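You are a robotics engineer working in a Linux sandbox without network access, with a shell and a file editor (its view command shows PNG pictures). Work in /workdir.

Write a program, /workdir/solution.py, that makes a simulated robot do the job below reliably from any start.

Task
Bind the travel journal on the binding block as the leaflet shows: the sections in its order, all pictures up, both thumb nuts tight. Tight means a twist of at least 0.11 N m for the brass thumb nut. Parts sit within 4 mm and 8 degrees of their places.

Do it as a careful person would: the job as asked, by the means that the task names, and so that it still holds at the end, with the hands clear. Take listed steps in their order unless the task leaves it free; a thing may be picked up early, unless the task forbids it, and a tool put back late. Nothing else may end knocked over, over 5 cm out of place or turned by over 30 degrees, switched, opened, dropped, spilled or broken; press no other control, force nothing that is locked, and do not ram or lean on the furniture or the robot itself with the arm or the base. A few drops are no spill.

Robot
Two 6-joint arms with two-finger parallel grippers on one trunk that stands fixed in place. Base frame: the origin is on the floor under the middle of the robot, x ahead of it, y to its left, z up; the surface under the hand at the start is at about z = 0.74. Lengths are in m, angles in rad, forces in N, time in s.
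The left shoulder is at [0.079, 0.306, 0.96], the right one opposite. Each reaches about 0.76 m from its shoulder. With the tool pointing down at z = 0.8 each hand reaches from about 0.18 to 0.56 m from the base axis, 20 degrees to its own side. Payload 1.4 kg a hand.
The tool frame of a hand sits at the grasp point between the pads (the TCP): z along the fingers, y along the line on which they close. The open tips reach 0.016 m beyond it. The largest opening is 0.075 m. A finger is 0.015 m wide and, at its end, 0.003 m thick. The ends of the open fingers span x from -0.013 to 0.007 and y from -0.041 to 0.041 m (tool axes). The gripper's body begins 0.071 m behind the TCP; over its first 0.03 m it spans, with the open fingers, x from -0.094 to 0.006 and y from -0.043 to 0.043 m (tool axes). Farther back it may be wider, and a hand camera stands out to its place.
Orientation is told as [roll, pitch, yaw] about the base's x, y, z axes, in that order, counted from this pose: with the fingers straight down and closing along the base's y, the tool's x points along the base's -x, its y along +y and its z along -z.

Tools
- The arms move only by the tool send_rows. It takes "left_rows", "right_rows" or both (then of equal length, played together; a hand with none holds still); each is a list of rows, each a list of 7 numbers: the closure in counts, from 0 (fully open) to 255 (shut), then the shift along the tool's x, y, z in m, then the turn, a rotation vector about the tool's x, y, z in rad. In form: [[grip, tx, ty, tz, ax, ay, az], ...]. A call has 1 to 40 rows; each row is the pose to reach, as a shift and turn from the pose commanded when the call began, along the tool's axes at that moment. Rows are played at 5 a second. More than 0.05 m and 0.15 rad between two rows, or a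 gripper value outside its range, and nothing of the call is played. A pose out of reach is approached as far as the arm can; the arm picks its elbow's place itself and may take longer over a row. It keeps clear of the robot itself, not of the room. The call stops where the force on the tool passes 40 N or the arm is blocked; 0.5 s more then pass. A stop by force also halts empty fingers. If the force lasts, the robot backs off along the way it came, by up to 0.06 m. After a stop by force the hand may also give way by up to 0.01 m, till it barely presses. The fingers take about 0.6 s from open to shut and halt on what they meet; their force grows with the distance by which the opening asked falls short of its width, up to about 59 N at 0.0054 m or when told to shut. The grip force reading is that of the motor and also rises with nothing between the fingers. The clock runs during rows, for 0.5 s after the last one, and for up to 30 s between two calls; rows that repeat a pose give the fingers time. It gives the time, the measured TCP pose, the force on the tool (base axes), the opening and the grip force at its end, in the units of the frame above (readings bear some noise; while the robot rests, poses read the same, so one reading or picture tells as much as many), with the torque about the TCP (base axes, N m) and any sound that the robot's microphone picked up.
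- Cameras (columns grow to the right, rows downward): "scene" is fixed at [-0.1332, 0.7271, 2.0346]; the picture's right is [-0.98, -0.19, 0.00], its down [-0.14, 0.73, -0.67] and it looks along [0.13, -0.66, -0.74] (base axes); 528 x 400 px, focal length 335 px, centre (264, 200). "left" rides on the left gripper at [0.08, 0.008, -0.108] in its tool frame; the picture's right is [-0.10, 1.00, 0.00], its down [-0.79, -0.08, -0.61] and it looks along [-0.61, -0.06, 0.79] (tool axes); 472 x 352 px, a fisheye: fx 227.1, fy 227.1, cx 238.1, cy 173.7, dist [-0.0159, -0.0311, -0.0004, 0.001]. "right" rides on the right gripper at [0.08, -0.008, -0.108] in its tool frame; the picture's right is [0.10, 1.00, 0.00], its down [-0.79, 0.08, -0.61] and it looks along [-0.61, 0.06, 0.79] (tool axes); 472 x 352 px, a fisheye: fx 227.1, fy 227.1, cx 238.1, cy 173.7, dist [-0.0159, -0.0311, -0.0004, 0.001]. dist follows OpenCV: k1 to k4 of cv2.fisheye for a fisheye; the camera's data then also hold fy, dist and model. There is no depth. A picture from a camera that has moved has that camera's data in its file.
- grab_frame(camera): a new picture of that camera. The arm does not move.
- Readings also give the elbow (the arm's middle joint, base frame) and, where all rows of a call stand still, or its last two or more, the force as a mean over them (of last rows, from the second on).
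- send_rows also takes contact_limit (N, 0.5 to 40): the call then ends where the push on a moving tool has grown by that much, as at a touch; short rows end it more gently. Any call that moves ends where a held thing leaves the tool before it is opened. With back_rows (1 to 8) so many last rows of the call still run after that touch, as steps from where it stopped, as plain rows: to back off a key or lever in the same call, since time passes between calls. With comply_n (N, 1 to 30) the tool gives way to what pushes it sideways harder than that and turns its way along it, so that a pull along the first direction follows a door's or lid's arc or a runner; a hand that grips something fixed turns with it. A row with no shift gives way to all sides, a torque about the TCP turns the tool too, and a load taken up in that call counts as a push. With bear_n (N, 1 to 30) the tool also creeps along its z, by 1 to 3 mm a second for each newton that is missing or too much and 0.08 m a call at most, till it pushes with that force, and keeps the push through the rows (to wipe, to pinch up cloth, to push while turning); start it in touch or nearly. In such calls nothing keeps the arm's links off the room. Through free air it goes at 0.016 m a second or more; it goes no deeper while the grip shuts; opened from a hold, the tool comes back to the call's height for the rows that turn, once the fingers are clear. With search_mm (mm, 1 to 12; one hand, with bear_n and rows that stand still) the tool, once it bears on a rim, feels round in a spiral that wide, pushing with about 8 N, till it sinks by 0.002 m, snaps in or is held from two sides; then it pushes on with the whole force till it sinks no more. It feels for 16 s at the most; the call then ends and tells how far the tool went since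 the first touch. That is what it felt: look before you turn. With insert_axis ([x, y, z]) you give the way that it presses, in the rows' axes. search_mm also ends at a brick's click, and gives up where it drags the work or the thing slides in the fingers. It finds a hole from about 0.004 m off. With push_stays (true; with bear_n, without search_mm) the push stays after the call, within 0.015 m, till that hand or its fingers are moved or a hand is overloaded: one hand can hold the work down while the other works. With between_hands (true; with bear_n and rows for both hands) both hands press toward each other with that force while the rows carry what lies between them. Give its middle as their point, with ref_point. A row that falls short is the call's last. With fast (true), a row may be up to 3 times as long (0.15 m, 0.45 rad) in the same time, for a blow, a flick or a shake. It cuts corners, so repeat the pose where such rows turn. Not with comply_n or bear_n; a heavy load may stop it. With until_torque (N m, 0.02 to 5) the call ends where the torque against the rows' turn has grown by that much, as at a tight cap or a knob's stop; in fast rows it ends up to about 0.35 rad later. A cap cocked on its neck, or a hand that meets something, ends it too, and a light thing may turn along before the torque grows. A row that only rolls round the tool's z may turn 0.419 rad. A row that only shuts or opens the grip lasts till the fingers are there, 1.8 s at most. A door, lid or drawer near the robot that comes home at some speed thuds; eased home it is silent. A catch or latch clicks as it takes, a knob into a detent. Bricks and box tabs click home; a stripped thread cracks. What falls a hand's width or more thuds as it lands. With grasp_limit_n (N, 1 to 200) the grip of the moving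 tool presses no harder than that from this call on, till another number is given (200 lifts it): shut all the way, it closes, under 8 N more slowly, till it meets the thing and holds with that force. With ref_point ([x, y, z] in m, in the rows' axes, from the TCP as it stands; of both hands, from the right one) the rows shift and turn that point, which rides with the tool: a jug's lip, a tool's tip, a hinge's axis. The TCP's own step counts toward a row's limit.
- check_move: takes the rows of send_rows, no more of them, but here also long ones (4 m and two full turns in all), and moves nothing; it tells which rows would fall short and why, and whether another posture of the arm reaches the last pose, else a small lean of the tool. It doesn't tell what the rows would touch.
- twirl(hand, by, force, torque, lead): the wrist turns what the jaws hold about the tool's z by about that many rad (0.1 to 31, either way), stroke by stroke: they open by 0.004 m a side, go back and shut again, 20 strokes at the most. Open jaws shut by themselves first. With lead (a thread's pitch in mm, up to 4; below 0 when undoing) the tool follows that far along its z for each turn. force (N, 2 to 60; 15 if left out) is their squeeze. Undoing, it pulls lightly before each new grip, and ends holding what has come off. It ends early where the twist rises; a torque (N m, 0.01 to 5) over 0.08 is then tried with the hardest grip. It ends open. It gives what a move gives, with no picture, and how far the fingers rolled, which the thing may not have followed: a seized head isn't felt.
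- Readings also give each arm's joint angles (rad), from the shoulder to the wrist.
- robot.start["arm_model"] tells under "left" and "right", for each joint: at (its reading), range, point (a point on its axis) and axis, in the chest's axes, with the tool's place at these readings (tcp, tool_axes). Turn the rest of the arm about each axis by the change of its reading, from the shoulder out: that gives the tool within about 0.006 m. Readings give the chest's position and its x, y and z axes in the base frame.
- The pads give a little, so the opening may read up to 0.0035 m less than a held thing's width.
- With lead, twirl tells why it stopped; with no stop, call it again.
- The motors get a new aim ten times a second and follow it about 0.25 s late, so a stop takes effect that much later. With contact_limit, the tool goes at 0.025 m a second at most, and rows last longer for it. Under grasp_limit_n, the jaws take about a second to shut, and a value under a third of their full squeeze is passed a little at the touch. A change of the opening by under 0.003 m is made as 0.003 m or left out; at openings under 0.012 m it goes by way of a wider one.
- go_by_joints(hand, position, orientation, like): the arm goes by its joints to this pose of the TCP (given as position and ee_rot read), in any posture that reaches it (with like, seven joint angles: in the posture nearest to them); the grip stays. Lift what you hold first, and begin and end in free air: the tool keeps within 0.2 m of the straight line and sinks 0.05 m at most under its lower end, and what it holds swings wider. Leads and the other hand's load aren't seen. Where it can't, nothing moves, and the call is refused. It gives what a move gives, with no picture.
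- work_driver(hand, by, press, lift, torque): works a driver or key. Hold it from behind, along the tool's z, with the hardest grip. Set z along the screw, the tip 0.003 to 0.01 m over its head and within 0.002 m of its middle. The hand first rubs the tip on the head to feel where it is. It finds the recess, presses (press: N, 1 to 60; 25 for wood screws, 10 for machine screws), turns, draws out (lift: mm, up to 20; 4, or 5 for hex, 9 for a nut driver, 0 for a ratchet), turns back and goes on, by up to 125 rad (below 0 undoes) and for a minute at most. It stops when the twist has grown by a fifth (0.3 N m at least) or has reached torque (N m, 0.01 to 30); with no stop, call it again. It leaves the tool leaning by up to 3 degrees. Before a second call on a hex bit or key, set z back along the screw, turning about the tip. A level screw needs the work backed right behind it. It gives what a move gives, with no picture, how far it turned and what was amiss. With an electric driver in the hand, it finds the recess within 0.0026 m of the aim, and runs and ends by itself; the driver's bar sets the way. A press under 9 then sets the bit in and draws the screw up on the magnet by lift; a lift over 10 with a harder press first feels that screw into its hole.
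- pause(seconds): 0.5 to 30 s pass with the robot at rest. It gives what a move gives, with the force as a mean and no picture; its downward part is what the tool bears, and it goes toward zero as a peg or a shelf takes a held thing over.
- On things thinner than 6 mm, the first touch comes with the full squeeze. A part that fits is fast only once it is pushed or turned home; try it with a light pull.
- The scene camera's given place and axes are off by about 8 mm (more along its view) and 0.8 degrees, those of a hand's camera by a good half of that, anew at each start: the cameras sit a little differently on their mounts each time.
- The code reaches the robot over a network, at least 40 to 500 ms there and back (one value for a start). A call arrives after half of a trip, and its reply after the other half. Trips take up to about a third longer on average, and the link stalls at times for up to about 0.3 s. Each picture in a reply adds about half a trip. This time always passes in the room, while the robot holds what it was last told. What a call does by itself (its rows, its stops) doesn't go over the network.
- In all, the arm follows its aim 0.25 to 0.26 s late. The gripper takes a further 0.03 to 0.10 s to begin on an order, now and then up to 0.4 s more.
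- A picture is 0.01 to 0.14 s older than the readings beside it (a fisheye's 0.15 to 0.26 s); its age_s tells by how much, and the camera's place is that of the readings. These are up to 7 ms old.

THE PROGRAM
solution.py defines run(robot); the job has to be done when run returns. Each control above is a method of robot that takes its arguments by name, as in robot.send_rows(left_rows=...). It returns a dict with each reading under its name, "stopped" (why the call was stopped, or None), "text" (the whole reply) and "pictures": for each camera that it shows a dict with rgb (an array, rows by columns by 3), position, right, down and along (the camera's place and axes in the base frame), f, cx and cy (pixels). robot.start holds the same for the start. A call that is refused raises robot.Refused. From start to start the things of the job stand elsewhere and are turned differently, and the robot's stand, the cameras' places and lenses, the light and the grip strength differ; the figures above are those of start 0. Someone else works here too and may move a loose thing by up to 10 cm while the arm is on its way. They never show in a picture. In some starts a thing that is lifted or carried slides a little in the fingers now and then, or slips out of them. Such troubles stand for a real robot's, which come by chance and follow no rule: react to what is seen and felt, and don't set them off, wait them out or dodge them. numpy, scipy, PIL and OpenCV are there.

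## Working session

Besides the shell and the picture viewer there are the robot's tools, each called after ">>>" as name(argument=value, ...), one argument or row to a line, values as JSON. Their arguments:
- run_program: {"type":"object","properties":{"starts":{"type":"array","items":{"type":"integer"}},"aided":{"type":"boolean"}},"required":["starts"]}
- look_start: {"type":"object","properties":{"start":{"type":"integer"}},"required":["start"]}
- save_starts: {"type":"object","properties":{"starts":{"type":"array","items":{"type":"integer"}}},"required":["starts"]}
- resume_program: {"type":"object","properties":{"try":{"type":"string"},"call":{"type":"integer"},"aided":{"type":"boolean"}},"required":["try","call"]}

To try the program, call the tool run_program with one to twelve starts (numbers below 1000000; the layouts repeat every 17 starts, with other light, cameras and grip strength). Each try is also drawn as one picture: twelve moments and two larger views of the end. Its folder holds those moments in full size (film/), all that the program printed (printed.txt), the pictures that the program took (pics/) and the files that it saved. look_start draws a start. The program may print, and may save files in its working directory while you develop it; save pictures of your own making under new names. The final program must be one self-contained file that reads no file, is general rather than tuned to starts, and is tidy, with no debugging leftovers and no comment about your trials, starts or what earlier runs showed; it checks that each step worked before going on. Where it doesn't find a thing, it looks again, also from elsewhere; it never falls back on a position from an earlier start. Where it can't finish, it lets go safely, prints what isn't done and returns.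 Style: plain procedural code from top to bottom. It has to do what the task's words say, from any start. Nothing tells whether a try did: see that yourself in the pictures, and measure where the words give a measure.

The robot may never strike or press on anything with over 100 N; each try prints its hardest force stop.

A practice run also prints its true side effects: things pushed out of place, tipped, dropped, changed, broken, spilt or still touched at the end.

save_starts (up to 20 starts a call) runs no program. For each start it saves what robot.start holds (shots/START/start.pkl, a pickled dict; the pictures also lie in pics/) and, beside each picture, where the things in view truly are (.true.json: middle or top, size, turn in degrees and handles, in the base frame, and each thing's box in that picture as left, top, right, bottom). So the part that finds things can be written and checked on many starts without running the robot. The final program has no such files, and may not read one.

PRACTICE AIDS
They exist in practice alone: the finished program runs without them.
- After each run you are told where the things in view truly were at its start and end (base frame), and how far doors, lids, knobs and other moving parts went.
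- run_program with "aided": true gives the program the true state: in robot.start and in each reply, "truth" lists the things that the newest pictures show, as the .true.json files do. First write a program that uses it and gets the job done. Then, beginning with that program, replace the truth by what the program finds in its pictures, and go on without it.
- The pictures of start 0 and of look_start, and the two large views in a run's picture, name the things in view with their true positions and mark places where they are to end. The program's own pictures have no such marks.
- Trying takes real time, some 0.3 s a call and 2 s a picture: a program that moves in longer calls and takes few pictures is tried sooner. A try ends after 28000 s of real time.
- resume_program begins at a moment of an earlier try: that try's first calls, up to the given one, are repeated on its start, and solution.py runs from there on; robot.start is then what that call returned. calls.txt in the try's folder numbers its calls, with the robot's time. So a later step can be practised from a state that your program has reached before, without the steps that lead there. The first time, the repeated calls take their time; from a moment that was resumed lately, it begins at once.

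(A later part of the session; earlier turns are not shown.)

```bash
cd /workdir && cat src/30_arms.py src/45_travel.py
```

```text
# ---------------------------------------------------------------- moving the soft arms

FULL_OPENING = 0.075
GEAR_PLAY = 1e-3 * np.array([3.5, 0, 0, 3, 1, 2])
WORK_POSTURE = np.array([0.0, 0.6, 1.55, 1.0, np.pi / 2, 0.0])
BEAM_FRONT, BEAM_BOTTOM, BEAM_TOP = 0.149, 0.796, 0.853
JOINT_GIVE = 1e-3 * np.array([0, 3.7, -8.4, -14.3, -25.8, 0])


def camera_pose(picture):
    axes = np.array([picture["right"], picture["down"], picture["along"]]).T
    return pose(picture["position"], turn(turn_of(axes)))


def new_arm(hand, start):
    q, picture = read_joints(start, hand), start["pictures"][hand]
    tool = forward(hand, q)
    mount = inverse(tool) @ camera_pose(picture)
    return Record(hand=hand, q=q, play=np.zeros(6), command=tool, sense=np.zeros(6),
                  gap=FULL_OPENING, opening=FULL_OPENING, twist=0.0, berth=0.022, held=None, mount=mount,
                  lens=make_lens(picture), offsets=np.zeros(6), shift=np.zeros(3), wrist=np.eye(4))


def tool_at(arm, q):
    """Where the fingers truly are when the joints read q."""
    return shifted(forward(arm.hand, q + arm.offsets + JOINT_GIVE * (q - WORK_POSTURE)), arm.shift) @ arm.wrist


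def tool_of(arm):
    return tool_at(arm, arm.q + arm.play)


def joints_at(arm, T):
    q = joints_for(arm.hand, shifted(T @ inverse(arm.wrist), -arm.shift)) - arm.offsets
    return WORK_POSTURE + (q - WORK_POSTURE) / (1 + JOINT_GIVE)


def joint_room(q):
    """How far the joint nearest to its limit is from it."""
    return np.minimum(q - JOINT_LOW, JOINT_HIGH - q).min(-1)


def body_room(arm, q, gap=FULL_OPENING):
    """How far the hand may still come toward the robot's crossbeam and shoulders."""
    tips = gap / 2 + 0.0035
    corners = [(x, side * y, z) for side in (1, -1) for x, y, z in (
        (0.006, tips, 0.016), (-0.006, tips, 0.016), (0.006, tips + 0.014, -0.035), (-0.114, 0.045, -0.035), (0.095, 0.012, -0.121),
        (-0.053, 0.063, -0.054), (0.001, 0.063, -0.054), (-0.053, 0.063, -0.067), (0.001, 0.063, -0.067))]
    x, y, z = np.moveaxis(apply(forward(arm.hand, q), corners), -1, 0)
    beam = np.linalg.norm(np.maximum([x - BEAM_FRONT, np.abs(y) - 0.426, z - BEAM_TOP, BEAM_BOTTOM - z], 0), axis=0)
    shoulder = np.linalg.norm([x - SHOULDER_X, np.abs(y) - SHOULDER_Y, np.maximum(z - 1.0, 0)], axis=0) - 0.05
    return np.minimum(beam, shoulder).min(-1) - arm.berth


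def room_at(arm, poses, gap=FULL_OPENING):
    """The joint angles for many poses, and the room that is left there; a millimetre from the body counts as 0.02 rad."""
    q = joints_at(arm, poses)
    room = joint_room(q)
    near = (poses[..., 0, 3] < 0.35) & (room > -0.1)
    room[near] = np.minimum(room[near], 20 * body_room(arm, q[near], gap))
    return q, room


def friction(hand, q):
    """How far each joint sags past its command, and how far it trails it."""
    wrist = chain(hand, q)[2][4]
    out = np.hypot(wrist[0] - SHOULDER_X, wrist[1] - SIDE[hand] * SHOULDER_Y) - 0.4
    return (1e-3 * np.array([0, 3 + 12 * out, 2.5, 0, 0, 0]),
            1e-3 * np.array([5.8, 22.5 + 62 * out, 12.5, 9, 10, 8.5]))


def take_up_play(arm, q):
    arm.play = np.clip(arm.play - (q - arm.q), -GEAR_PLAY, GEAR_PLAY)
    arm.q = q


def take_readings(job, reply):
    for hand, arm in job.arms.items():
        take_up_play(arm, read_joints(reply, hand))
        arm.opening, arm.twist = reply[hand + "_opening"], reply[hand + "_ft_torque"][2]


def pin_command(job, arm):
    """Commands the pose that the arm has, so that the commanded pose is known again."""
    arm.command = forward(arm.hand, np.clip(arm.q - friction(arm.hand, arm.q)[0], JOINT_LOW - 0.03, JOINT_HIGH + 0.03))
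    angles = Rotation.from_matrix(arm.command[:3, :3] @ TOOL_DOWN).as_euler("xyz")
    try:
        take_readings(job, job.robot.go_by_joints(hand=arm.hand, position=arm.command[:3, 3].tolist(),
                                                  orientation=angles.tolist()))
    except job.robot.Refused:
        take_readings(job, job.robot.pause(seconds=0.5))
    arm.sense = np.zeros(6)


def send(job, arm, commands, **options):
    """Plays commanded poses, one a row. Returns why the robot stopped, or None."""
    poses = [arm.command]
    for T in commands:
        step = difference(T, poses[-1])
        count = int(max(np.linalg.norm(step[:3]) / 0.048, np.linalg.norm(step[3:]) / 0.145)) + 1
        poses += [between(poses[-1], T, k / count) for k in range(1, count + 1)]
    grip = float(np.clip(255 * (1 - arm.gap / FULL_OPENING), 0, 255))
    poses = poses[1:]
    while poses:
        rows = []
        for T in poses[:40]:
            relative = inverse(arm.command) @ T
            rows.append([grip] + relative[:3, 3].tolist() + turn_of(relative[:3, :3]).tolist())
            if np.linalg.norm(rows[-1][4:]) > 2.8:
                break
        reply = job.robot.send_rows(**{arm.hand + "_rows": rows}, **options)
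        arm.command, poses = poses[len(rows) - 1], poses[len(rows):]
        take_readings(job, reply)
        if reply["stopped"] or "out of reach" in reply["text"]:
            arm.berth += 0.003 * ("robot's body" in reply["text"])
            for each in job.arms.values():
                pin_command(job, each)
            return reply["stopped"] or "a pose was out of reach"
    return None


def command_for(arm, motors):
    return forward(arm.hand, np.clip(motors, JOINT_LOW - (0, 0, 0.1, 0.04, 0.04, 0.035), JOINT_HIGH + 0.035))


def follow(job, arm, path, rest=2, **options):
    """Leads the arm along joint angles, commanding each joint ahead by its friction."""
    level, sense = arm.q + arm.play, np.zeros(6)
    levels, senses = [level], [sense]
    for q in path:
        moving = np.abs(q - level) > 0.002
        sense = np.where(moving, np.sign(q - level), sense)
        level = np.where(moving | (sense * (q - level) > 0), q, level)
        levels.append(level)
        senses.append(sense)
    commands = []
    for level, sense, coming in zip(levels, senses, senses[1:] + senses[-1:]):
        sag, band = friction(arm.hand, level)
        lead = np.where(coming != sense, 0.7 * coming, sense)
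        motor = level + np.where(lead == 0, -arm.play, lead * (band + GEAR_PLAY))
        commands.append(command_for(arm, motor - sag))
    for level in levels[1:len(levels) // 2]:
        take_up_play(arm, level)
    arm.sense = senses[-1]
    stopped = send(job, arm, commands + commands[-1:] * rest, **options)
    if stopped:
        raise RuntimeError("the %s arm was stopped: %s" % (arm.hand, stopped))


def eased(length, limit):
    """Shares of a way, one a row, that start and end gently; length and limit are in the same unit."""
    count = int(np.ceil(length / limit))
    steps = np.minimum(np.minimum(np.arange(1, count + 3), np.arange(count + 2, 0, -1)) ** 1.5 / 5, 1)
    return np.cumsum(steps) / steps.sum()


def straight_path(arm, start, goal, speed):
    step = difference(goal, start)
    length = max(np.linalg.norm(step[:3]), 0.2 * np.linalg.norm(step[3:]), 1e-6)
    return [joints_at(arm, between(start, goal, share)) for share in eased(length, speed / 5)]


def move(job, arm, *goals, speed=0.05, rest=2):
    """Moves the fingers in straight lines through the poses."""
    path, start = [], tool_of(arm)
    for goal in goals:
        path += straight_path(arm, start, goal, speed)
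        start = goal
    if min(joint_room(q) for q in path) < min(-0.06, joint_room(arm.q) - 0.03):
        raise RuntimeError("a pose is out of the %s arm's reach" % arm.hand)
    follow(job, arm, path, rest)


def sunk(arm, q, point, height):
    """The joint angles at which the shoulder alone has brought a point of the tool to this height."""
    for _ in range(3):
        at = apply(tool_at(arm, q), point)
        q = q + np.eye(6)[1] * (at[2] - height) / (bearing(arm, at)[1] - 0.02)
    return q


def correction(q, slopes, error, movers):
    """A small step of the joints that takes an error away; those that are of little use are left alone."""
    give = movers * np.array([0.005, 0.012, 0.008, 0.02, 0.02, 0.03]) ** 2
    for _ in range(3):
        step = give * (slopes.T @ np.linalg.solve(slopes * give @ slopes.T + np.eye(6), error))
        stuck = np.where(step > 0, q + step > JOINT_HIGH + 0.02, q + step < JOINT_LOW - 0.02)
        give = np.where(stuck | (np.linalg.norm(slopes * step, axis=0) < 0.35), 0, give)
    return np.where(give > 0, step, 0)


def settle(job, arm, goal, point=(0, 0, 0.012), within=(0.0007, 0.001, 0.02, 0.012), tries=5, ahead=False):
    """Corrects what friction left: within holds the level, height, tilt and turn errors allowed at a point of the tool.

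    The wrist does it if it can, as it moves more finely. With ahead, the goal is to be met when the shoulder sinks.
    """
    allowed = np.array(within)[[0, 0, 1, 2, 2, 3]]
    goal = goal @ pose(point)

    def miss(q):
        return difference(goal, tool_at(arm, sunk(arm, q, point, goal[2, 3]) if ahead else q) @ pose(point)) / allowed

    for attempt in range(tries + 1):
        q = arm.q + arm.play
        error = miss(q)
        worst = max(np.hypot(*error[:2]), np.abs(error[2:]).max())
        if attempt == tries or worst < 1:
            return worst
        slopes = np.array([(error - miss(q + 1e-4 * e)) / 1e-4 for e in np.eye(6)]).T
        step = correction(q, slopes, error, np.array([0, not ahead, 0, 1, 1, 1]))
        if np.abs(error - slopes @ step).max() > 0.8:
            step = correction(q, slopes, error, np.array([1, not ahead, 1, 1, 1, 1]))
        sag, band = friction(arm.hand, q)
        sense = np.sign(step)
        fresh = q + step - sag + sense * (band + GEAR_PLAY)
        further = np.clip(joints_for(arm.hand, arm.command) + 0.9 * step, fresh - 0.008, fresh + 0.008)
        motors = np.where(sense == 0, arm.q - sag, np.where(sense == arm.sense, further, fresh))
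        arm.sense = sense
        stopped = send(job, arm, [command_for(arm, motors)] * 3)
        if stopped:
            raise RuntimeError("the %s arm was stopped: %s" % (arm.hand, stopped))


def set_grip(job, arm, gap, force=None, rows=2):
    """Opens or shuts the fingers to a gap while the joints stay where they are."""
    arm.gap, arm.sense = gap, np.zeros(6)
    still = forward(arm.hand, arm.q - friction(arm.hand, arm.q)[0])
    send(job, arm, [still] * rows, **({"grasp_limit_n": force} if force else {}))


def look(job, arm):
    picture = job.robot.grab_frame(camera=arm.hand)["pictures"][arm.hand]
    return placed(Record(arm=arm, q=arm.q + arm.play, lens=arm.lens, image=picture["rgb"].astype(np.float32) / GREY,
                         clear=clear_mask(arm.lens, arm.mount, arm.opening)))


def placed(view):
    """Sets the view's camera pose by what is now known of the arm."""
    view.T = tool_at(view.arm, view.q) @ view.arm.mount
    return view


# ---------------------------------------------------------------- learning where the hands truly are

# Per arm: six joint offsets, the fingers' error in the work posture, and a shift and turn of the hand.
ERROR_SPREAD = np.array([0.012, 0.018, 0.018, 0.06, 0.04, 0.06, 0.003, 0.003, 0.008] + [0.0012] * 3 + [0.006] * 3)
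POSE_NOISE = np.diag([0.0007] * 3 + [0.004] * 3) ** 2


def set_errors(arm, errors):
    arm.offsets = errors[:6]
    arm.shift = errors[6:9] + (forward(arm.hand, WORK_POSTURE) - forward(arm.hand, WORK_POSTURE + arm.offsets))[:3, 3]
    arm.wrist = pose(errors[9:12], turn(errors[12:]))


def note_sighting(job, view, fit, place):
    """Keeps a sighting of a thing that lies level; place is shared by all sightings of it at that spot."""
    weight = fit.info @ np.linalg.inv(3 * np.eye(6) + POSE_NOISE @ fit.info)
    job.sightings.append(Record(arm=view.arm, q=view.q, seen=inverse(view.T @ inverse(view.arm.mount)) @ fit.T,
                                weight=(weight + weight.T) / 2, place=place))


def calibrate(job, rounds=2):
    """Finds the arms' errors and the things' places that agree best with all sightings."""
    places = list({id(s.place): s.place for s in job.sightings}.values())
    column = {id(place): 30 + 3 * k for k, place in enumerate(places)}
    home = {hand: jacobian(hand, WORK_POSTURE)[:3] for hand in HANDS}
    prior = np.r_[np.tile(ERROR_SPREAD ** -2.0, 2), np.ones(3 * len(places))]
    for _ in range(rounds):
        normal, slope = np.diag(prior), -prior * np.r_[job.errors, np.zeros(3 * len(places))]
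        for s in job.sightings:
            _, axes, points = chain(s.arm.hand, s.q + s.arm.offsets)
            tool = tool_at(s.arm, s.q)
            thing, R = tool @ s.seen, tool[:3, :3]
            slopes = np.zeros((6, 18))
            slopes[:, :6] = np.vstack([np.cross(axes, thing[:3, 3] - s.arm.shift - points).T - home[s.arm.hand], np.transpose(axes)])
            slopes[:3, 6:9], slopes[:3, 9:12] = np.eye(3), R
            slopes[:, 12:15] = np.vstack([np.cross(R.T, thing[:3, 3] - tool[:3, 3]).T, R])
            slopes[[0, 1, 5], [15, 16, 17]] = -1
            error = difference(s.place.T, thing)
            weight = s.weight / (1 + error @ s.weight @ error / 25)
            at = np.r_[15 * HANDS.index(s.arm.hand) + np.arange(15), column[id(s.place)] + np.arange(3)]
            normal[np.ix_(at, at)] += slopes.T @ weight @ slopes
            slope[at] += slopes.T @ weight @ error
        step = np.linalg.solve(normal, slope)
        job.errors = job.errors + step[:30]
        for k, hand in enumerate(HANDS):
            set_errors(job.arms[hand], job.errors[15 * k:15 * k + 15])
        for place in places:
            x, y, yaw = step[column[id(place)]:][:3]
            place.T = nudged(place.T, np.array([x, y, 0, 0, 0, yaw]))


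# ---------------------------------------------------------------- getting about

TRAVEL_Z = 0.845


def along_lines(corners, step):
    return np.vstack([np.linspace(a, b, 2 + int(np.linalg.norm(np.subtract(b, a)) / step))
                      for a, b in zip(corners[:-1], corners[1:])])


FINGER_HULL = along_lines(np.vstack([FINGER_OUTLINE, FINGER_ROOT, FINGER_OUTLINE[:1], FINGER_OUTLINE[-1:]]), 0.007)
BODY_HULL = np.vstack([patch(-0.1, 0.006, -0.044, 0.044, 0.015) + (0, 0, -0.069),
                       patch(0.088, 0.088, -0.022, 0.022, 0.015) + (0, 0, -0.1),
                       patch(0.105, 0.105, -0.022, 0.022, 0.015) + (0, 0, -0.118)])


def hand_points(opening):
    """Points on the hull of the fingers, the gripper and its camera, in the tool's frame."""
    finger = FINGER_HULL + (0, opening / 2, 0)
    return np.vstack([finger, finger * (1, -1, 1), BODY_HULL])


def load_points(arm):
    points = hand_points(arm.opening)
    return points if arm.held is None else np.vstack([points, apply(arm.held.T, arm.held.points)])


def within_reach(arm, T):
    """The pose drawn toward the shoulder as far as the elbow needs, or away from the robot's body."""
    for _ in range(60):
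        q = joints_at(arm, T)
        if q[2] < JOINT_LOW[2]:
            T = shifted(T, -0.002 * np.array([np.cos(q[0]), np.sin(q[0]), 0]))
        elif T[0, 3] < 0.35 and body_room(arm, q, max(arm.gap, arm.opening)) < -0.002:
            T = shifted(T, (0.002, 0, 0))
        else:
            break
    return T


def raised(arm, T, height):
    """The pose lifted till the hand and its load are above the height."""
    return within_reach(arm, shifted(T, UP * max(height - apply(T, load_points(arm))[:, 2].min(), 0)))


def travel(job, arm, goal, height=TRAVEL_Z, rest=2):
    """Goes up, across by the joints and down again; the other arm makes way first."""
    other = job.arms[HANDS[1 - HANDS.index(arm.hand)]]
    if SIDE[arm.hand] * goal[1, 3] < 0.4 and SIDE[other.hand] * tool_of(other)[1, 3] < 0.3:
        park(job, other)
    pace = 0.2 if arm.held is None else 0.14
    start = tool_of(arm)
    first, last = raised(arm, start, height), raised(arm, goal, height)
    q0, q1 = joints_at(arm, first), joints_at(arm, last)
    if joint_room(joints_at(arm, goal)) < -0.06:
        raise RuntimeError("a pose is out of the %s arm's reach" % arm.hand)
    length = max(1.15 * np.linalg.norm(difference(last, first)[:3]), 0.33 * np.abs(q1 - q0).max(),
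                 0.33 * np.linalg.norm(difference(last, first)[3:]), 1e-6)
    path = straight_path(arm, start, first, 0.6 * pace) if first[2, 3] - start[2, 3] > 0.002 else []
    path += [joints_at(arm, raised(arm, tool_at(arm, q0 + share * (q1 - q0)), height)) for share in eased(length, pace / 5)]
    path += straight_path(arm, last, goal, 0.5 * pace) if last[2, 3] - goal[2, 3] > 0.002 else []
    follow(job, arm, path, rest)


def hand_pose(x, y, z, yaw=0.0, pitch=0.0, roll=0.0):
    """A tool pose turned by yaw and then leant about the base's x and y."""
    return pose((x, y, z), turn((roll, pitch, 0)) @ turn((0, 0, yaw)) @ TOOL_DOWN)


def park(job, arm):
    side = SIDE[arm.hand]
    travel(job, arm, hand_pose(0.24, 0.45 * side, 0.93, 0.6 * side), rest=0)


def hand_turn(yaw, tilt, roll=0.0):
    """A tool turned by yaw; tilt then lowers the camera's side and roll one finger."""
    return turn((0, 0, yaw)) @ turn((roll, 0, 0)) @ turn((0, -tilt, 0)) @ TOOL_DOWN


def bearing(arm, point):
    """The direction and level distance of a point from the arm's shoulder."""
    offset = point[:2] - (SHOULDER_X, SIDE[arm.hand] * SHOULDER_Y)
    return np.arctan2(offset[1], offset[0]), np.linalg.norm(offset)


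# ---------------------------------------------------------------- keeping clear of things

TABLE_CELL = 0.003
TABLE_POINTS = np.stack(np.meshgrid(*[np.arange(a, b, TABLE_CELL) for a, b in WORK_AREA.T], [TABLE_Z], indexing="ij"), -1)[:, :, 0]
LIKE_TABLE = like_paint(np.array((110, 117, 91)), 0.5, 1.45, 0.05)


def rest_boxes(name):
    """The floor and the two rails under a plate's first place; the sections' rests join up to racks."""
    half, foot = 0.044 if name in SECTION_PAINTS else 0.035, TABLE_Z - REST_Z
    return [((-0.062, -half, foot), (0.062, half, TRAY_Z - REST_Z)),
            ((-0.059, -half, foot), (-0.047, half, 0)), ((0.047, -half, foot), (0.059, half, 0))]


def obstacles(job, ignore=(), rests=True):
    """The boxes of all that is known to stand on the table."""
    boxes = [(thing.T, box) for name, thing in job.things.items() if name not in ignore for box in boxes_of(name)]
    boxes += [(rest, box) for name, rest in job.rests.items() if rests for box in rest_boxes(name)]
    return Record(into=np.array([inverse(T) for T, _ in boxes]), low=np.array([[box[0]] for _, box in boxes]),
                  high=np.array([[box[1]] for _, box in boxes]))


def clearance(boxes, points):
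    """How far each point is from the nearest box."""
    local = apply(boxes.into, points)
    outside = np.maximum(boxes.low - local, local - boxes.high)
    return (np.linalg.norm(np.maximum(outside, 0), axis=2) + np.minimum(outside.max(2), 0)).min(0)


def hand_fits(boxes, T, gap, spare=0.0):
    """Whether the hand is clear of the table and the boxes; the fingertips may come nearest."""
    local = hand_points(gap)
    points = apply(T, local)
    needed = spare + np.interp(local[:, 2], (-0.06, -0.02, 0.012), (0.008, 0.004, 0.0002))
    low = points[:, 2] < TRAVEL_Z + spare
    return bool((points[:, 2] - TABLE_Z > needed).all() and (clearance(boxes, points[low]) > needed[low]).all())


def note_bare_table(job, view):
    """Adds a view's votes on where the table is bare; a vote against counts less, as a thing hides more than its foot."""
    pixels = project(view, TABLE_POINTS)
    colours = sample(cv2.blur(view.image, (2, 2)), pixels)
    shown = (np.linalg.norm(TABLE_POINTS - view.T[:3, 3], axis=-1) < 0.42) & (sample(view.clear, pixels) > 0.99)
    hues = colours[..., ::2] / (colours[..., 1:2] + 0.01)
    likely = shown & (LIKE_TABLE(colours) > 0.2)
    if likely.sum() > 500:
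        likely &= np.linalg.norm(hues - np.median(hues[likely], 0), axis=-1) < 0.07
        job.bare += np.where(likely, 1, -0.6) * shown


def is_bare(job, points):
    """Whether bare table was seen under each point."""
    cells = np.round((points[..., :2] - WORK_AREA[0]) / TABLE_CELL).astype(int)
    cells = np.clip(cells, 0, np.array(job.bare.shape) - 1)
    return job.bare[cells[..., 0], cells[..., 1]] > 0


def look_at(job, point, away, swing=0.0):
    """A picture with the point in front of a camera, at least this far beyond the fingers."""
    options = []
    for arm in job.arms.values():
        views = [(pose(point - R @ (0.006, 0, gap), R), 1.2 * abs(tilt) + 0.8 * abs(yaw - swing) + 12 * (gap - away))
                 for yaw in np.linspace(-1.5, 1.5, 9) for tilt in (-0.2, 0, 0.2, 0.4, 0.6)
                 for R in [hand_turn(bearing(arm, point)[0] + yaw, tilt)] for gap in away + np.arange(0, 0.3, 0.025)]
        poses = np.array([T for T, _ in views])
        joints, rooms = room_at(arm, poses)
        rays = apply(poses, arm.mount[None, :3, 3])[:, 0] - point
        hidden = point[0] + rays[:, 0] * (BEAM_TOP - point[2]) / rays[:, 2] < BEAM_FRONT + 0.02
        costs = bearing(arm, point)[1] + 50 * np.maximum(0.08 - rooms, 0) + 5 * hidden + 3 * np.maximum(-SIDE[arm.hand] * joints[:, 0] - 0.7, 0)
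        options += [(cost + more, arm, T) for (T, cost), more in zip(views, costs)]
    boxes = obstacles(job)
    for _, arm, T in sorted(options, key=lambda option: option[0]):
        if apply(T, hand_points(FULL_OPENING))[:, 2].min() > TABLE_Z + 0.035 and hand_fits(boxes, T, FULL_OPENING, 0.015):
            arm.gap = FULL_OPENING
            travel(job, arm, T)
            view = look(job, arm)
            note_bare_table(job, view)
            return view
    raise RuntimeError("there is no room to look")
```

```bash
cd /workdir && cat src/55_grasps.py src/90_run.py src/80_screwing.py
```

```text
# ---------------------------------------------------------------- choosing a grasp

PAD_POINT = np.array([-0.001, 0, 0.0105])
GRIP_FORCE = {"plate": 25, "bar": 25, "washer": 15, "nut": 15}


def grasp(point, yaw, tilt, roll, width, cost=0.0, lowest=None, spare=0.013):
    """A tool pose in an upright frame with the pads' ends round a point; the higher fingertip may be set to a height."""
    R = hand_turn(yaw, tilt, roll)
    T = pose(point - R @ PAD_POINT, R)
    if lowest is not None:
        tips = [apply(T, [(0.005, y, TIP_DEPTH), (-0.0058, y, TIP_DEPTH)])[:, 2].min() for y in (width / 2, -width / 2)]
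        T = shifted(T, UP * (lowest - max(tips)))
    return Record(T=T, point=np.array(point, float), width=width, gap=min(width + spare, FULL_OPENING), cost=cost, tilt=tilt)


def plate_grasps(name):
    """Grasps across the plate's width, by its long edges; the shallow ones are for a plate on a flat top."""
    grasps = []
    for yaw in (0, np.pi):
        for u in (-0.073, -0.033, -0.018, 0, 0.018, 0.033, 0.073):
            for tilt in np.radians((-33, -24, -12, 0, 12, 24, 33, 39)):
                cost = abs(u + 0.015) * 8 + 0.6 * abs(tilt) + (0.7 if yaw else 0) + (abs(u) > 0.05)
                grasps.append(grasp((u, 0, 0), yaw, tilt, 0, 2 * PLATE_HALF[1], cost + 3 + 3 * abs(tilt), 0.0005 - thickness(name)))
                for roll in np.radians((0, -3, 3, -6, 6, -9, 9, -12, 12)):
                    lowest = -thickness(name) - 0.002 - 0.002 * abs(np.sin(tilt)) + 0.01 * abs(roll)
                    grasps.append(grasp((u, 0, 0), yaw, tilt, roll, 2 * PLATE_HALF[1], cost + 9 * abs(roll), lowest))
    return grasps


def bar_grasps():
    """Grasps across both posts of the standing bar, or by one of them."""
    tilts = np.radians(np.arange(-32, 57, 8))
    both = [grasp((0, 0, 0.04), yaw, tilt, roll, 2 * (POST_Y + POST_RADIUS), abs(tilt - 0.15) + 9 * abs(roll), spare=0.018)
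            for yaw in (0, np.pi) for tilt in tilts for roll in (0, -0.08, 0.08)]
    return both + [grasp((0, y, 0.04), yaw, tilt, 0, 2 * POST_RADIUS, 2 + abs(tilt), spare=0.016)
                   for y in (POST_Y, -POST_Y) for yaw in np.arange(12) * np.pi / 6 for tilt in tilts]


def ring_grasps(radius, lowest):
    """Grasps across a standing nut or washer."""
    return [grasp((0, 0, 0), yaw, tilt, roll, 2 * radius, 1.5 * abs(tilt) + 9 * abs(roll), lowest)
            for yaw in np.arange(24) * np.pi / 12 for tilt in np.radians((-20, -10, 0, 10, 20, 30, 37, 43, 48))
            for roll in ((0, -0.15, 0.15) if tilt > 0.6 else (0,))]


def lying_grasps(name, T):
    """Grasps along the level y axis of a bar or nut that lies on its side; round one post or a nut, they may roll far."""
    floor = TABLE_Z + T[2, 3] - table_height(T, kind_of(name))
    rolls = np.radians((0, -10, 10, -20, 20, -30, 30))
    holds = [((0, 0, 0), 2 * NUT_RADIUS, 0, rolls[:5])]
    if name == "bar":
        holds = [((0, 0, 0.028), 2 * (POST_Y + POST_RADIUS), 0, (0, -0.07, 0.07))]
        holds += [((0, y, z), 2 * POST_RADIUS, 2, rolls) for y in (POST_Y, -POST_Y) for z in (0.018, 0.03)]
    grasps = []
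    for point, width, cost, rolls in holds:
        for side, tilt, roll in product((np.pi / 2, -np.pi / 2), np.radians(np.arange(-35, 46, 5)), rolls):
            g = grasp(apply(T, point), np.arctan2(T[1, 1], T[0, 1]) + side, tilt, roll, width, cost + 4 * abs(roll), spare=0.011)
            g.T = inverse(T) @ shifted(g.T, UP * (floor + 0.0008 - apply(g.T, hand_points(g.gap)[:2 * len(FINGER_HULL)])[:, 2].min()))
            g.point = np.array(point, float)
            if apply(inverse(g.T), point)[2] < TIP_DEPTH - 0.002:
                grasps.append(g)
    return grasps


def is_lying(T):
    return abs(T[2, 2]) < 0.7


def grasps_for(name, T):
    kind = kind_of(name)
    if kind == "plate":
        return plate_grasps(name)
    if is_lying(T):
        return lying_grasps(name, T)
    if kind == "washer":
        on_peg = abs(T[2, 3] - PEG_Z - WASHER_HEIGHT / 2) < 0.001
        return ring_grasps(WASHER_RADIUS, -0.006 if on_peg else 0.0003 - WASHER_HEIGHT / 2)
    return bar_grasps() if kind == "bar" else ring_grasps(NUT_RADIUS, -0.0045)


def strain(arm, poses, rise, gap=FULL_OPENING):
    """What it costs the arm to be at these poses and a little above them; infinite where it cannot."""
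    joints, room = room_at(arm, np.array([shifted(poses, UP * z) for z in (0, rise)]), gap)
    room, bend = room.min(0), joints[..., 2].min(0) - JOINT_LOW[2]
    across = np.maximum(-SIDE[arm.hand] * joints[0, ..., 0] - 0.85, 0)
    return np.where(room < 0, np.inf, 0.6 * np.exp(-np.abs(bend) / 0.25) + 0.5 * np.exp(-np.abs(room) / 0.1) + 12 * across)


def doubts(job, name, T, grasps):
    """What speaks against each grasp: that it failed before, or that the hand comes low over unknown things."""
    poses = T @ np.array([g.T for g in grasps])
    costs = np.zeros(len(grasps))
    for failed in job.failed_grasps:
        near = np.linalg.norm(poses[:, :3, 3] - failed[:3, 3], axis=1) < 0.012
        costs += 1.5 * near * (np.abs(poses[:, :3, 1] @ failed[:3, 1]) > 0.85) * (poses[:, :3, 2] @ failed[:3, 2] > 0.97)
    if name not in PAINTS and T[2, 3] < table_height(T, kind_of(name)) + 0.003:
        points = apply(poses, hand_points(grasps[0].gap))
        local, corners = apply(inverse(T), points), corners_of(name)
        own = ((local > corners.min(0) - 0.003) & (local < corners.max(0) + 0.003)).all(-1)
        costs += np.minimum(0.1 * ((points[..., 2] < TABLE_Z + 0.021) & ~own & ~is_bare(job, points)).sum(1), 1.5)
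    return costs


def arrival_costs(arm, grasps, goals, rise):
    """What it costs the arm to be at each goal with each grasp."""
    poses = np.array([goal.T for goal in goals]) @ np.array([[g.T] for g in grasps])
    slants = np.array([[max(abs(g.tilt) - 0.3, 0)] for g in grasps]) * [goal.slant_cost for goal in goals]
    return strain(arm, poses, rise) + slants + [goal.cost for goal in goals]


def plan_move(job, name, T, grasps, goals, rise, arms=None):
    """The cheapest arm, grasp and goal that take a thing from pose T (None if it is held) to one of the goals, or None."""
    if not goals or not grasps:
        return None
    arms = arms or list(job.arms.values())
    holds = np.array([g.T for g in grasps])
    own_costs = np.array([g.cost for g in grasps]) + (0 if T is None else doubts(job, name, T, grasps))
    costs = np.full((len(arms), len(grasps), len(goals)), np.inf)
    for k, arm in enumerate(arms):
        first = own_costs + (0 if T is None else strain(arm, T @ holds, 0.015))
        able = np.flatnonzero(np.isfinite(first))
        if len(able):
            costs[k, able] = first[able, None] + arrival_costs(arm, [grasps[i] for i in able], goals, rise)
    boxes, fitting, tests = obstacles(job, [name]), {}, 0
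    first_boxes = obstacles(job) if name == "bar" else boxes
    for index in np.argsort(costs, axis=None)[:np.isfinite(costs).sum()]:
        k, i, j = np.unravel_index(index, costs.shape)
        if i not in fitting:
            fitting[i] = T is None or hand_fits(first_boxes, T @ holds[i], grasps[i].gap)
        tests += fitting[i]
        if fitting[i] and hand_fits(boxes, goals[j].T @ holds[i], grasps[i].gap):
            return Record(arm=arms[k], grasp=grasps[i], goal=goals[j], cost=costs[k, i, j])
        if tests > 3000:
            break
    return None


def goal_at(T, cost=0.0, slant_cost=0.0, floor=None):
    """A pose to bring a thing to; floor is the height of what it is put down on, if it is a stop on the way."""
    return Record(T=T, cost=cost, slant_cost=slant_cost, floor=floor)


def outline_points(name):
    return np.vstack([border(low[0], high[0], low[1], high[1], 0.008) + (0, 0, z)
                      for low, high in boxes_of(name) for z in np.linspace(low[2], high[2], 2 + int((high[2] - low[2]) / 0.01))])


def spare_places(job, name, T):
    """Goals where a thing can be put down to be taken anew; those between the arms come first."""
    boxes = obstacles(job, [name], rests=False)
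    empty = [rest for rest in job.rests.values() if clearance(boxes, apply(rest, patch(-0.085, 0.085, -0.028, 0.028, 0.014) + 0.002 * UP)).min() > 0.005]
    if name in PAINTS:
        return [goal_at(rest @ flat_pose(0, 0, thickness(name) + 0.001, yaw), floor=REST_Z) for rest in empty for yaw in (0, np.pi)]
    size = 0.05 if name == "bar" else 0.03
    room = cv2.distanceTransform(np.pad(job.bare > 0, 1).astype(np.uint8), cv2.DIST_L2, 5)[1:-1, 1:-1] * TABLE_CELL
    points = TABLE_POINTS[::4, ::4][(room > size)[::4, ::4]]
    points = list(points[clearance(obstacles(job, [name]), points) > size]) + [rest[:3, 3] + (TRAY_Z - REST_Z) * UP for rest in empty]
    chosen = []
    for point in sorted(points, key=lambda p: np.hypot(p[0] - 0.35, p[1]))[:600]:
        if point[0] > 0.24 and all(np.linalg.norm(point - other) > 0.05 for other in chosen):
            chosen.append(point)
    stances = [(np.eye(4), 0)]
    if is_lying(T):
        stances = [(pose(R=turn((0, lean + flip, 0))), 3 * abs(lean)) for lean in (0, -0.15, 0.15, -0.3, 0.3)
                   for flip in ((0,) if name == "bar" else (0, np.pi))] + [(pose(R=(LYING_BAR if name == "bar" else LYING_NUT)[:3, :3]), 4)]
    goals = []
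    for point in chosen[:14]:
        for stance, cost in stances:
            height = 0.005 - apply(stance, corners_of(name))[:, 2].min()
            goals += [goal_at(flat_pose(*(point + UP * height), yaw) @ stance, cost + np.hypot(point[0] - 0.35, point[1]), floor=point[2])
                      for yaw in np.arange(18) * np.pi / 9]
    return goals


def upright(T):
    """The pose that a thing takes when it is stood down from this one."""
    return levelled(T @ pose(R=turn((0, np.pi * (T[2, 2] < 0), 0))), T[2, 3])


def stops_for(job, name, stops, goals, rise):
    """The places to stop at, each with what it will cost to go on from there to one of the goals."""
    if not stops:
        return stops
    grasps = grasps_for(name, np.eye(4))
    holds, onward = np.array([g.T for g in grasps]), np.full(len(stops), 7.0)
    places, index = np.unique(np.round([upright(stop.T)[:2].ravel() for stop in stops], 2), axis=0, return_index=True, return_inverse=True)[1:]
    starts = np.array([upright(stops[k].T) for k in places])
    for arm in job.arms.values():
        ends = [g.cost for g in grasps] + arrival_costs(arm, grasps, goals, rise).min(1)
        best = np.argsort(ends)[:60]
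        onward = np.minimum(onward, (ends[best] + strain(arm, starts[:, None] @ holds[best], 0.015)).min(1)[index.ravel()])
    for stop, cost in zip(stops, onward):
        stop.cost += 1.3 + (4 if is_lying(stop.T) else cost)
    return stops


# ---------------------------------------------------------------- sliding far things nearer

FINGER_ROOM = 0.018


def borne(job, T):
    """Whether a plate's middle is well over the rails of the rests."""
    offsets = [v for u, v, _ in (apply(inverse(rest), T[:3, 3]) for rest in job.rests.values()) if abs(u) < 0.025 and abs(v) < 0.1]
    return bool(offsets) and min(offsets) < 0.02 and max(offsets) > -0.02


def pushed(T, contact, direction, length):
    """Where a plate gets to when a point of it is pushed along, as friction spread over it makes it turn."""
    for _ in range(int(round(length / 0.0025))):
        lever = T[:3, :3] @ contact
        spin = UP * np.cross(lever, 0.0025 * direction)[2] / (0.052 ** 2 + lever @ lever)
        T = nudged(T, np.r_[0.0025 * direction - np.cross(spin, lever), spin])
    return T


def free_way(job, name, contact, direction, length):
    """How far a thing can be pushed, and the loose plate that has to go ahead of it, if there is one."""
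    T = job.things[name].T
    racked = name in PAINTS and borne(job, T)
    movable = [other for other, thing in job.things.items() if racked and other in PAINTS and other != name and thing.on_block is None
               and abs((thing.T[:3, 3] - T[:3, 3]) @ T[:3, 0]) < 0.03 and 0 < (thing.T[:3, 3] - T[:3, 3]) @ direction < 0.25]
    boxes, corners = obstacles(job, [name] + movable, rests=not racked), corners_of(name)
    way = 0.0
    for step in np.arange(0.005, length + 0.005, 0.005):
        moved = pushed(T, contact, direction, step)
        ahead = apply(moved, outline_points(name)) + (0.014 if racked else 0.003) * direction
        new = clearance(Record(into=inverse(T)[None], low=corners.min(0) - 0.005, high=corners.max(0) + 0.005), ahead) > 0
        if clearance(boxes, ahead).min() < 0.001:
            break
        if not (borne(job, moved) if racked else is_bare(job, ahead[new]).sum() >= 0.95 * new.sum()):
            break
        way = step
    return way, min(movable, key=lambda other: distance(job.things[other].T, T), default=None)


def plan_slide(job, name):
    """The slide that brings a thing nearest to a handy distance from the robot, or None.

    A plate on a short rest cannot go far; one of its ends is swung round instead.
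    """
    T = job.things[name].T
    middle = apply(T, corners_of(name).mean(0))
    arm = min(job.arms.values(), key=lambda arm: bearing(arm, middle)[1])

    def shortfall(point):
        return max(bearing(arm, point)[1] - (0.51 if name in PAINTS else 0.56), 0.243 - point[0])

    angle = 0.0 if middle[0] < 0.243 else bearing(arm, middle)[0] + np.pi
    directions = [turn((0, 0, angle + off))[:, 0] for off in (0, 0.35, -0.35, 0.7, -0.7)]
    contact, length = np.zeros(3), min(shortfall(middle) / 0.9, 0.15)
    if name in PAINTS and borne(job, T):
        wanted = directions[0]
        directions = [unit(T[:3, 1] * (1, 1, 0)) * np.sign(T[:3, 1] @ wanted)]
        if not borne(job, shifted(T, min(length, 0.045) * directions[0])):
            contact, length = np.array([0.07 * np.sign(T[:3, 0] @ wanted), 0, 0]), min(length, 0.04)
    options = []
    for direction in directions if shortfall(middle) > 0.01 else ():
        way, _ = free_way(job, name, contact, direction, length)
        options.append(Record(contact=contact, direction=direction, length=way, short=shortfall(middle + way * direction)))
    return min((option for option in options if option.length > 0.008), key=lambda option: option.short, default=None)


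def plan_hook(job, name, contact, direction, length):
    """The arm, and the poses between which its shut fingertips push a thing from behind."""
    T = job.things[name].T
    points = apply(T, outline_points(name))
    middle = apply(T, contact + (0, 0, 0.014 * (name == "bar")))
    in_line = np.abs((points - middle) @ np.cross(direction, UP)) < 0.012
    behind = -((points[in_line] - middle) @ direction).min()
    bottom, top = points[in_line, 2].min(), points[in_line, 2].max()
    boxes, options = obstacles(job, [name]), []
    for lean, yaw, (depth, margin, cost) in product(np.radians(np.arange(0, 59, 3)), (np.pi / 2, -np.pi / 2),
                                                    ((1, 0.005, 0), (0.65, 0.001, 1))):
        R = turn(-lean * np.cross(direction, UP)) @ hand_turn(np.arctan2(-direction[1], -direction[0]) + yaw, 0)
        hull = hand_points(0) @ R.T
        height = top - depth * (top - max(bottom - 0.001, TABLE_Z + 0.002)) - hull[:, 2].min()
        front = (hull[hull[:, 2] + height < top + 0.001] @ direction).max()
        touch = np.r_[middle[:2], height] - (behind + front) * direction
        first, last = pose(touch - margin * direction, R), pose(touch + length * direction, R)
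        options += [Record(arm=arm, first=first, last=last, cost=cost + 2 * lean + strain(arm, np.array([first, last]), 0.01, 0).sum())
                    for arm in job.arms.values()]
    for option in sorted(options, key=lambda option: option.cost):
        if np.isfinite(option.cost) and all(hand_fits(boxes, P, 0) for P in (option.first, option.last)):
            return option
    return None


# ---------------------------------------------------------------- the job

def binding_steps(job):
    """The leaflet's steps: what each brings about, its routine and the routine's arguments."""
    return ([("the post bar in its pocket", set_bar)]
            + [("the %s %s laid on" % (name, "section" if name in SECTION_PAINTS else "cover"), lay_plate, name)
               for name in ["back"] + job.order + ["front"]]
            + [("the %s on" % name, put_washer, name, hole) for name, hole in zip(WASHERS, HOLES)]
            + [("the %s on" % name, put_nut, name, hole) for name, hole in zip(NUTS, HOLES)]
            + [("the stack evened up", square_stack)]
            + [("the %s tight" % name, tighten, name) for name in NUTS + NUTS[:1]]
            + [("the stack evened up again", square_stack)])


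def clear_away(job):
    free_hands(job)
    for arm in job.arms.values():
        park(job, arm)


def run(robot):
    job = new_job(robot)
    steps = [("the whole binding",)]
    try:
        persist(job, survey)
        steps = binding_steps(job)
        while steps:
            persist(job, *steps[0][1:])
            steps.pop(0)
        print("The journal is bound.")
    except RuntimeError as error:
        print("Stopped, as %s. Not done: %s." % (error, "; ".join(step[0] for step in steps)))
    try:
        persist(job, clear_away)
    except RuntimeError as error:
        print("The hands are not clear, as %s." % error)


# ---------------------------------------------------------------- screwing the nuts down

THREAD_PITCH, NUT_GAP = 0.001, 0.026
LIGHT_GRIP, FIRM_GRIP = 15, 55
SEATED_TWIST, TIGHT_TWIST = 0.105, 0.27


def round_nut(middle, yaw, tilt):
    """The tool pose with the fingertips on both sides of a nut."""
    return grasp(middle, yaw, tilt, 0, 2 * NUT_RADIUS, lowest=middle[2] - 0.0038).T


def plan_strokes(job, name):
    """The arm, tilt and range of yaws for the longest stroke round a nut."""
    middle, options = job.things[name].T[:3, 3], []
    boxes = obstacles(job, [name] + WASHERS)
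    for arm in job.arms.values():
        yaws = bearing(arm, middle)[0] + np.arange(-2.4, 2.41, 0.06)
        for tilt in np.radians((0, 7, 14, 21, 28, 35)):
            poses = np.array([round_nut(middle - 0.004 * UP, yaw, tilt) for yaw in yaws])
            joints, room = room_at(arm, poses, NUT_GAP)
            able = (room > 0.03) & (joints[:, 2] > JOINT_LOW[2] + 0.15)
            able &= [fits and hand_fits(boxes, T, NUT_GAP, 0.001) for fits, T in zip(able, poses)]
            ends = np.flatnonzero(np.diff(np.r_[0, able, 0])).reshape(-1, 2)
            options += [Record(arm=arm, tilt=tilt, low=yaws[a], high=yaws[b - 1]) for a, b in ends]
    plan = max(options, key=lambda option: option.high - option.low - 2 * option.tilt, default=None)
    if plan is None or plan.high - plan.low < 0.7:
        raise RuntimeError("no hand can turn the %s" % name)
    return plan


def swing(job, plan, middle, start, end, rate=0.14, rest=1):
    """Turns the hand round the nut. Returns the twist against a clockwise turn that is felt at the end."""
    path = [joints_at(plan.arm, round_nut(middle, start + share * (end - start), plan.tilt)) for share in eased(abs(end - start), rate)]
    follow(job, plan.arm, path, rest)
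    return plan.arm.twist


def grip_nut(job, plan, name, middle, yaw, force):
    """Centres the open fingers on the nut by sight and shuts them. Returns the nut's middle."""
    arm = plan.arm
    fit = fit_outline(look(job, arm), pose(middle), nut_outline, (0.003, 0.003, 0.0003, 0.003, 0.003, 1), (6, 4, 2.5, 2))
    if fit.support > 0.5:
        middle = np.r_[fit.T[:2, 3], middle[2]]
    settle(job, arm, round_nut(middle, yaw, plan.tilt), PAD_POINT, (0.001, 0.001, 0.03, 0.1), 2)
    set_grip(job, arm, 0, force, 6)
    if not grips(arm, 2 * NUT_RADIUS):
        raise RuntimeError("the fingers missed the %s" % name)
    return middle


def tighten(job, name):
    """Runs a nut down with a light grip, which slips once it is seated, and tightens it with a firm one."""
    find_block(job)
    plan, thing = plan_strokes(job, name), job.things[name]
    arm, middle = plan.arm, thing.T[:3, 3].copy()
    seated_z = BLOCK_Z + stack_height(job) + WASHER_HEIGHT + NUT_HEIGHT / 2
    arm.gap = NUT_GAP
    travel(job, arm, shifted(round_nut(middle, plan.high, plan.tilt), UP * 0.02))
    fit = fit_small(look(job, arm), thing.T, "nut", STANDING * (1, 1, 0.2, 1, 1, 1))
    if fit.support < 0.5:
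        raise RuntimeError("the %s is not to be seen on its post" % name)
    middle[:2] = fit.T[:2, 3]
    move(job, arm, *(shifted(round_nut(middle, plan.high, plan.tilt), UP * z) for z in (0.014, 0)), speed=0.03)
    seated, turned, twist = middle[2] < seated_z + 0.0003, 0.0, 0.0
    while twist < TIGHT_TWIST:
        if turned > 11 * 2 * np.pi:
            raise RuntimeError("the %s does not get tight" % name)
        middle = grip_nut(job, plan, name, middle, plan.high, FIRM_GRIP if seated else LIGHT_GRIP)
        yaw = plan.high
        if seated:
            while twist < TIGHT_TWIST and yaw > plan.low + 0.07:
                step = min(0.07 if twist > SEATED_TWIST or yaw == plan.high else 0.14, yaw - plan.low)
                twist, yaw = swing(job, plan, middle, yaw, yaw - step, rest=2), yaw - step
        else:
            seated, yaw = swing(job, plan, middle, yaw, plan.low) > SEATED_TWIST, plan.low
        set_grip(job, arm, NUT_GAP, rows=3)
        turned += plan.high - yaw
        middle[2] = max(middle[2] - THREAD_PITCH * (plan.high - yaw) / (2 * np.pi), seated_z)
        note_on_block(job, name, pose(np.r_[thing.on_block[:2, 3], middle[2] - BLOCK_Z]))
        if twist < TIGHT_TWIST:
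            swing(job, plan, middle, yaw, plan.high)
    note_on_block(job, name, pose(np.r_[thing.on_block[:2, 3], seated_z - BLOCK_Z]))
    lift(job, arm, 0.025)
```

```bash
cd /workdir && sed -n 1,140p src/40_models.py; cat hd.py; cat st.sh
```

```text
# ---------------------------------------------------------------- what the things look like

TABLE_Z, REST_Z, BLOCK_Z = 0.74, 0.754, 0.77
SECTION_PAINTS = {"purple": (150, 97, 180), "yellow": (250, 202, 46), "teal": (53, 161, 152), "red": (232, 66, 54),
                  "green": (94, 156, 58), "pink": (262, 182, 199), "blue": (66, 98, 179), "orange": (264, 155, 66)}
PAINTS = dict(SECTION_PAINTS, back=(66, 58, 53), front=(148, 82, 42))
LIKE = {name: like_paint(np.array(colour), spread=0.08) for name, colour in PAINTS.items()}
MATT_PAINTS = dict(PAINTS, pink=(255, 143, 160), orange=(255, 127, 32))
LIKE_NEAR = {name: like_paint(np.array(colour), 0.3, 1.6, 0.08, (0, 45, 70)) if name in SECTION_PAINTS else
             like_paint(np.array(colour), 0.45, 1.6, 0.08, (0, 45, 70, 95, 120)) for name, colour in MATT_PAINTS.items()}
LIKE_WOOD = like_paint(np.array((225, 172, 113)), 0.62, 1.4, 0.07)
LIKE_PAPER = like_paint(np.array((250, 236, 205)), 0.7, 1.4, 0.12)

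# A plate is a section or a cover. Its frame lies in the middle of its top, x from the holes to the free end.
PLATE_HALF = np.array([0.085, 0.0279])
HOLES = np.array([(-0.073, 0.018, 0), (-0.073, -0.018, 0)])
NEAR_SIGHT = 0.16  # within this distance the paper in a section's side shows apart from its paint
PICTURES = dict({name: (-0.0225, 0.0783, -0.0203, 0.0203) for name in SECTION_PAINTS}, front=(0.0377, 0.0725, -0.024, 0.024))


def thickness(name):
    return 0.004 if name in SECTION_PAINTS else 0.0035


def box_edges(u0, u1, v0, v1, z, sense, like, sigma=0.35, trim=0.002):
    """The four sides of a level rectangle; sense is 1 where like() rates its inside and -1 its outside."""
    return [line_edge((u0 + trim, v0, z), (u1 - trim, v0, z), (0, -sense, 0), like, sigma=sigma),
            line_edge((u0 + trim, v1, z), (u1 - trim, v1, z), (0, sense, 0), like, sigma=sigma),
            line_edge((u0, v0 + trim, z), (u0, v1 - trim, z), (-sense, 0, 0), like, sigma=sigma),
            line_edge((u1, v0 + trim, z), (u1, v1 - trim, z), (sense, 0, 0), like, sigma=sigma)]


def plate_outline(name, holes=True):
    like, (length, width) = LIKE_NEAR[name], PLATE_HALF

    def outline(eye):
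        edges = box_edges(-length, length, -width, width, 0, 1, like)
        for edge in edges:
            facing = (eye - edge.points[0]) @ edge.outward[0] / max(eye[2], 0.01)
            if facing > 0:
                edge.sigma = 0.35 + min(1.5 * facing, 1.0)
                if name == "back":
                    edge.points[:, 2] = -0.003
                elif name != "front":
                    blurred = np.linalg.norm(eye - edge.points, axis=1) > NEAR_SIGHT * facing / np.hypot(1, facing)
                    edge.points[:, 2] = np.where(blurred, -0.003 * (edge.points[:, 0] > -0.05), -0.0005)
        if holes:
            edges += [arc_edge(hole, 0.0033, np.arange(8) * np.pi / 4, -1, like, 0.5) for hole in HOLES]
        if name in PICTURES:
            edges += box_edges(*PICTURES[name], 0, -1, like)
        return edges
    return outline


def plate_marks(name):
    points = patch(-0.081, 0.081, -0.024, 0.024)
    marks = [(LIKE[name], border(-0.092, 0.092, -0.036, 0.036), -0.7)]
    if name in PICTURES:
        u0, u1, _, v1 = PICTURES[name]
        printed = (points[:, 0] > u0 - 0.002) & (points[:, 0] < u1 + 0.002) & (np.abs(points[:, 1]) < v1 + 0.002)
        marks.append((LIKE[name], points[printed][::2], -0.4))
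        points = points[~printed]
    return [(LIKE[name], points, 1.0)] + marks


# The block's frame is that of a plate's underside when the plate lies in its place.
BLOCK_HALF, BLOCK_BASE = np.array([0.102, 0.05]), -0.012
POCKET = pose((-0.073, 0, -0.004))
POCKET_HALF = np.array([0.0099, 0.028])
SWATCHES = np.array([(-0.0801 + 0.02405 * k, -0.0407, BLOCK_BASE + 0.0004) for k in range(8)])


def facing(edges, eye, least):
    """Those edges whose outer side the eye is on."""
    return [e for e in edges if (eye - e.points[0]) @ e.outward[0] > least]


def block_outline(bare):
    def outline(eye):
        length, width = BLOCK_HALF
        rim = box_edges(-length, length, -width, width, BLOCK_BASE - 0.0005, 1, like_brighter)[1:]
        edges = [e for e in rim if not facing([e], eye, 0.004)]
        for u, v, z in SWATCHES:
            edges += box_edges(u - 0.0068, u + 0.0068, v - 0.0058, v + 0.0058, z, -1, like_brighter, 0.4)
        if bare:
            (u, _, _), (du, dv) = POCKET[:3, 3], POCKET_HALF
            edges += facing(box_edges(u - du, u + du, -dv, dv, 0, -1, like_brighter, 0.3), eye, 0.004)
            edges += facing(box_edges(-0.09, 0, -0.03, 0.03, 0, 1, like_brighter, 0.3)[2:3], eye, 0.02)
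        return edges
    return outline


def block_marks():
    digits = SWATCHES - (0.012, 0, 0)
    return [(LIKE_WOOD, patch(-0.096, 0.096, -0.022, 0.044, 0.011), 1.0), (LIKE_WOOD, SWATCHES, -0.3),
            (LIKE_PAPER, np.vstack([digits + (0, v, 0) for v in (-0.004, 0.004)]), 0.4),
            (LIKE_WOOD, border(-0.115, 0.115, -0.063, 0.063), -0.8)]


# The bar's frame lies in the middle of its underside, a nut's and a washer's in their middle; z is the bore.
BAR_HALF, BAR_THICKNESS = np.array([0.009, 0.027]), 0.004
POST_Y, POST_RADIUS, POST_TOP, POST_FLAT = 0.018, 0.0027, 0.06, 0.0012
NUT_RADIUS, NUT_HEIGHT = 0.0073, 0.013
WASHER_RADIUS, WASHER_HEIGHT = 0.009, 0.005


def box_corners(low, high):
    return np.array([(x, y, z) for x in (low[0], high[0]) for y in (low[1], high[1]) for z in (low[2], high[2])])


def rod_edges(centre, radius, z0, z1, eye, like, sigma=0.35):
    """The two sides of an upright rod as the eye sees them."""
    across = np.cross(UP, unit((eye - centre) * (1, 1, 0)))
    return [line_edge(centre + s * radius * across + z0 * UP, centre + s * radius * across + z1 * UP, s * across,
                      like, 0.003, sigma) for s in (1, -1)]


def arc_toward(eye, count, span):
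    return np.arctan2(eye[1], eye[0]) + np.linspace(-span, span, count)


def post_edges(eye, lowest):
    edges = []
    for y in (POST_Y, -POST_Y):
        foot, tip = np.array([0, y, 0]), np.array([0, y, POST_TOP])
        across = unit(np.cross(UP, eye - tip))
        tip = tip + 0.7 * POST_FLAT * np.cross(UP, across) * np.sign(eye[2] - POST_TOP)
        edges += rod_edges(foot, POST_RADIUS, lowest, POST_TOP - 0.005, eye, like_brass)
        edges.append(line_edge(tip - 0.0007 * across, tip + 0.0007 * across, np.cross(eye - tip, across), like_any))
    return edges


def bar_outline(eye):
    edges = post_edges(eye, 0.012)
    face, back = (BAR_THICKNESS, 0) if eye[2] > 0 else (0, BAR_THICKNESS)
    for edge in box_edges(-BAR_HALF[0], BAR_HALF[0], -BAR_HALF[1], BAR_HALF[1], face, 1, like_brass, trim=0.0025):
        steep = (eye - edge.points[0]) @ edge.outward[0] / abs(eye[2])
        if steep > 0:
# hd.py RUN first last: held estimate against truth
from dv import *
job,V,log=loadviews(sys.argv[1],False)
def tr_of(v,name):
    key={'bar':'post bar','back':'back cover','front':'front cover'}.get(name,name.split()[-1])
    return [t for t in v.truth or [] if key in t['name'] and 'centre' in t]
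for v in V:
    if int(sys.argv[2])<=v.n<=int(sys.argv[3]) and v.held:
        name,H=v.held; T=v.T@inverse(v.mount)@H
        c=apply(T,(0,0,.0295) if name=='bar' else (0,0,-.002) if name in PAINTS else (0,0,0))
        ts=sorted(tr_of(v,name),key=lambda t:np.linalg.norm(t['centre']-c))
        if ts: t=ts[0]; print(v.n,v.tag,'est-true',(c-t['centre'])*1e3,'true',np.array(t['centre'])*1e3,t['yaw'],t['tilt'],'est',np.degrees(yaw_of(T)).round(1),'lean',np.degrees(T[:2,2]).round(1),'H',H[:3,3]*1e3)
# st.sh RUN fromstep tostep : condensed trace between checkpoints
f=runs/$1/trace.txt
n=$(grep -n "checkpoint $2\$" $f | cut -d: -f1); m=$(grep -n "checkpoint $3\$" $f | cut -d: -f1); [ -z "$m" ] && m='$'
sed -n "${n},${m}p" $f | grep -v "fit_outline\|settle\|look_at_block${4:+\\|$4}" | cut -c1-125 | awk '/swing/ {s=s" "$NF; next} {if (s!="") print "   swing:" s; s=""; print}'
```

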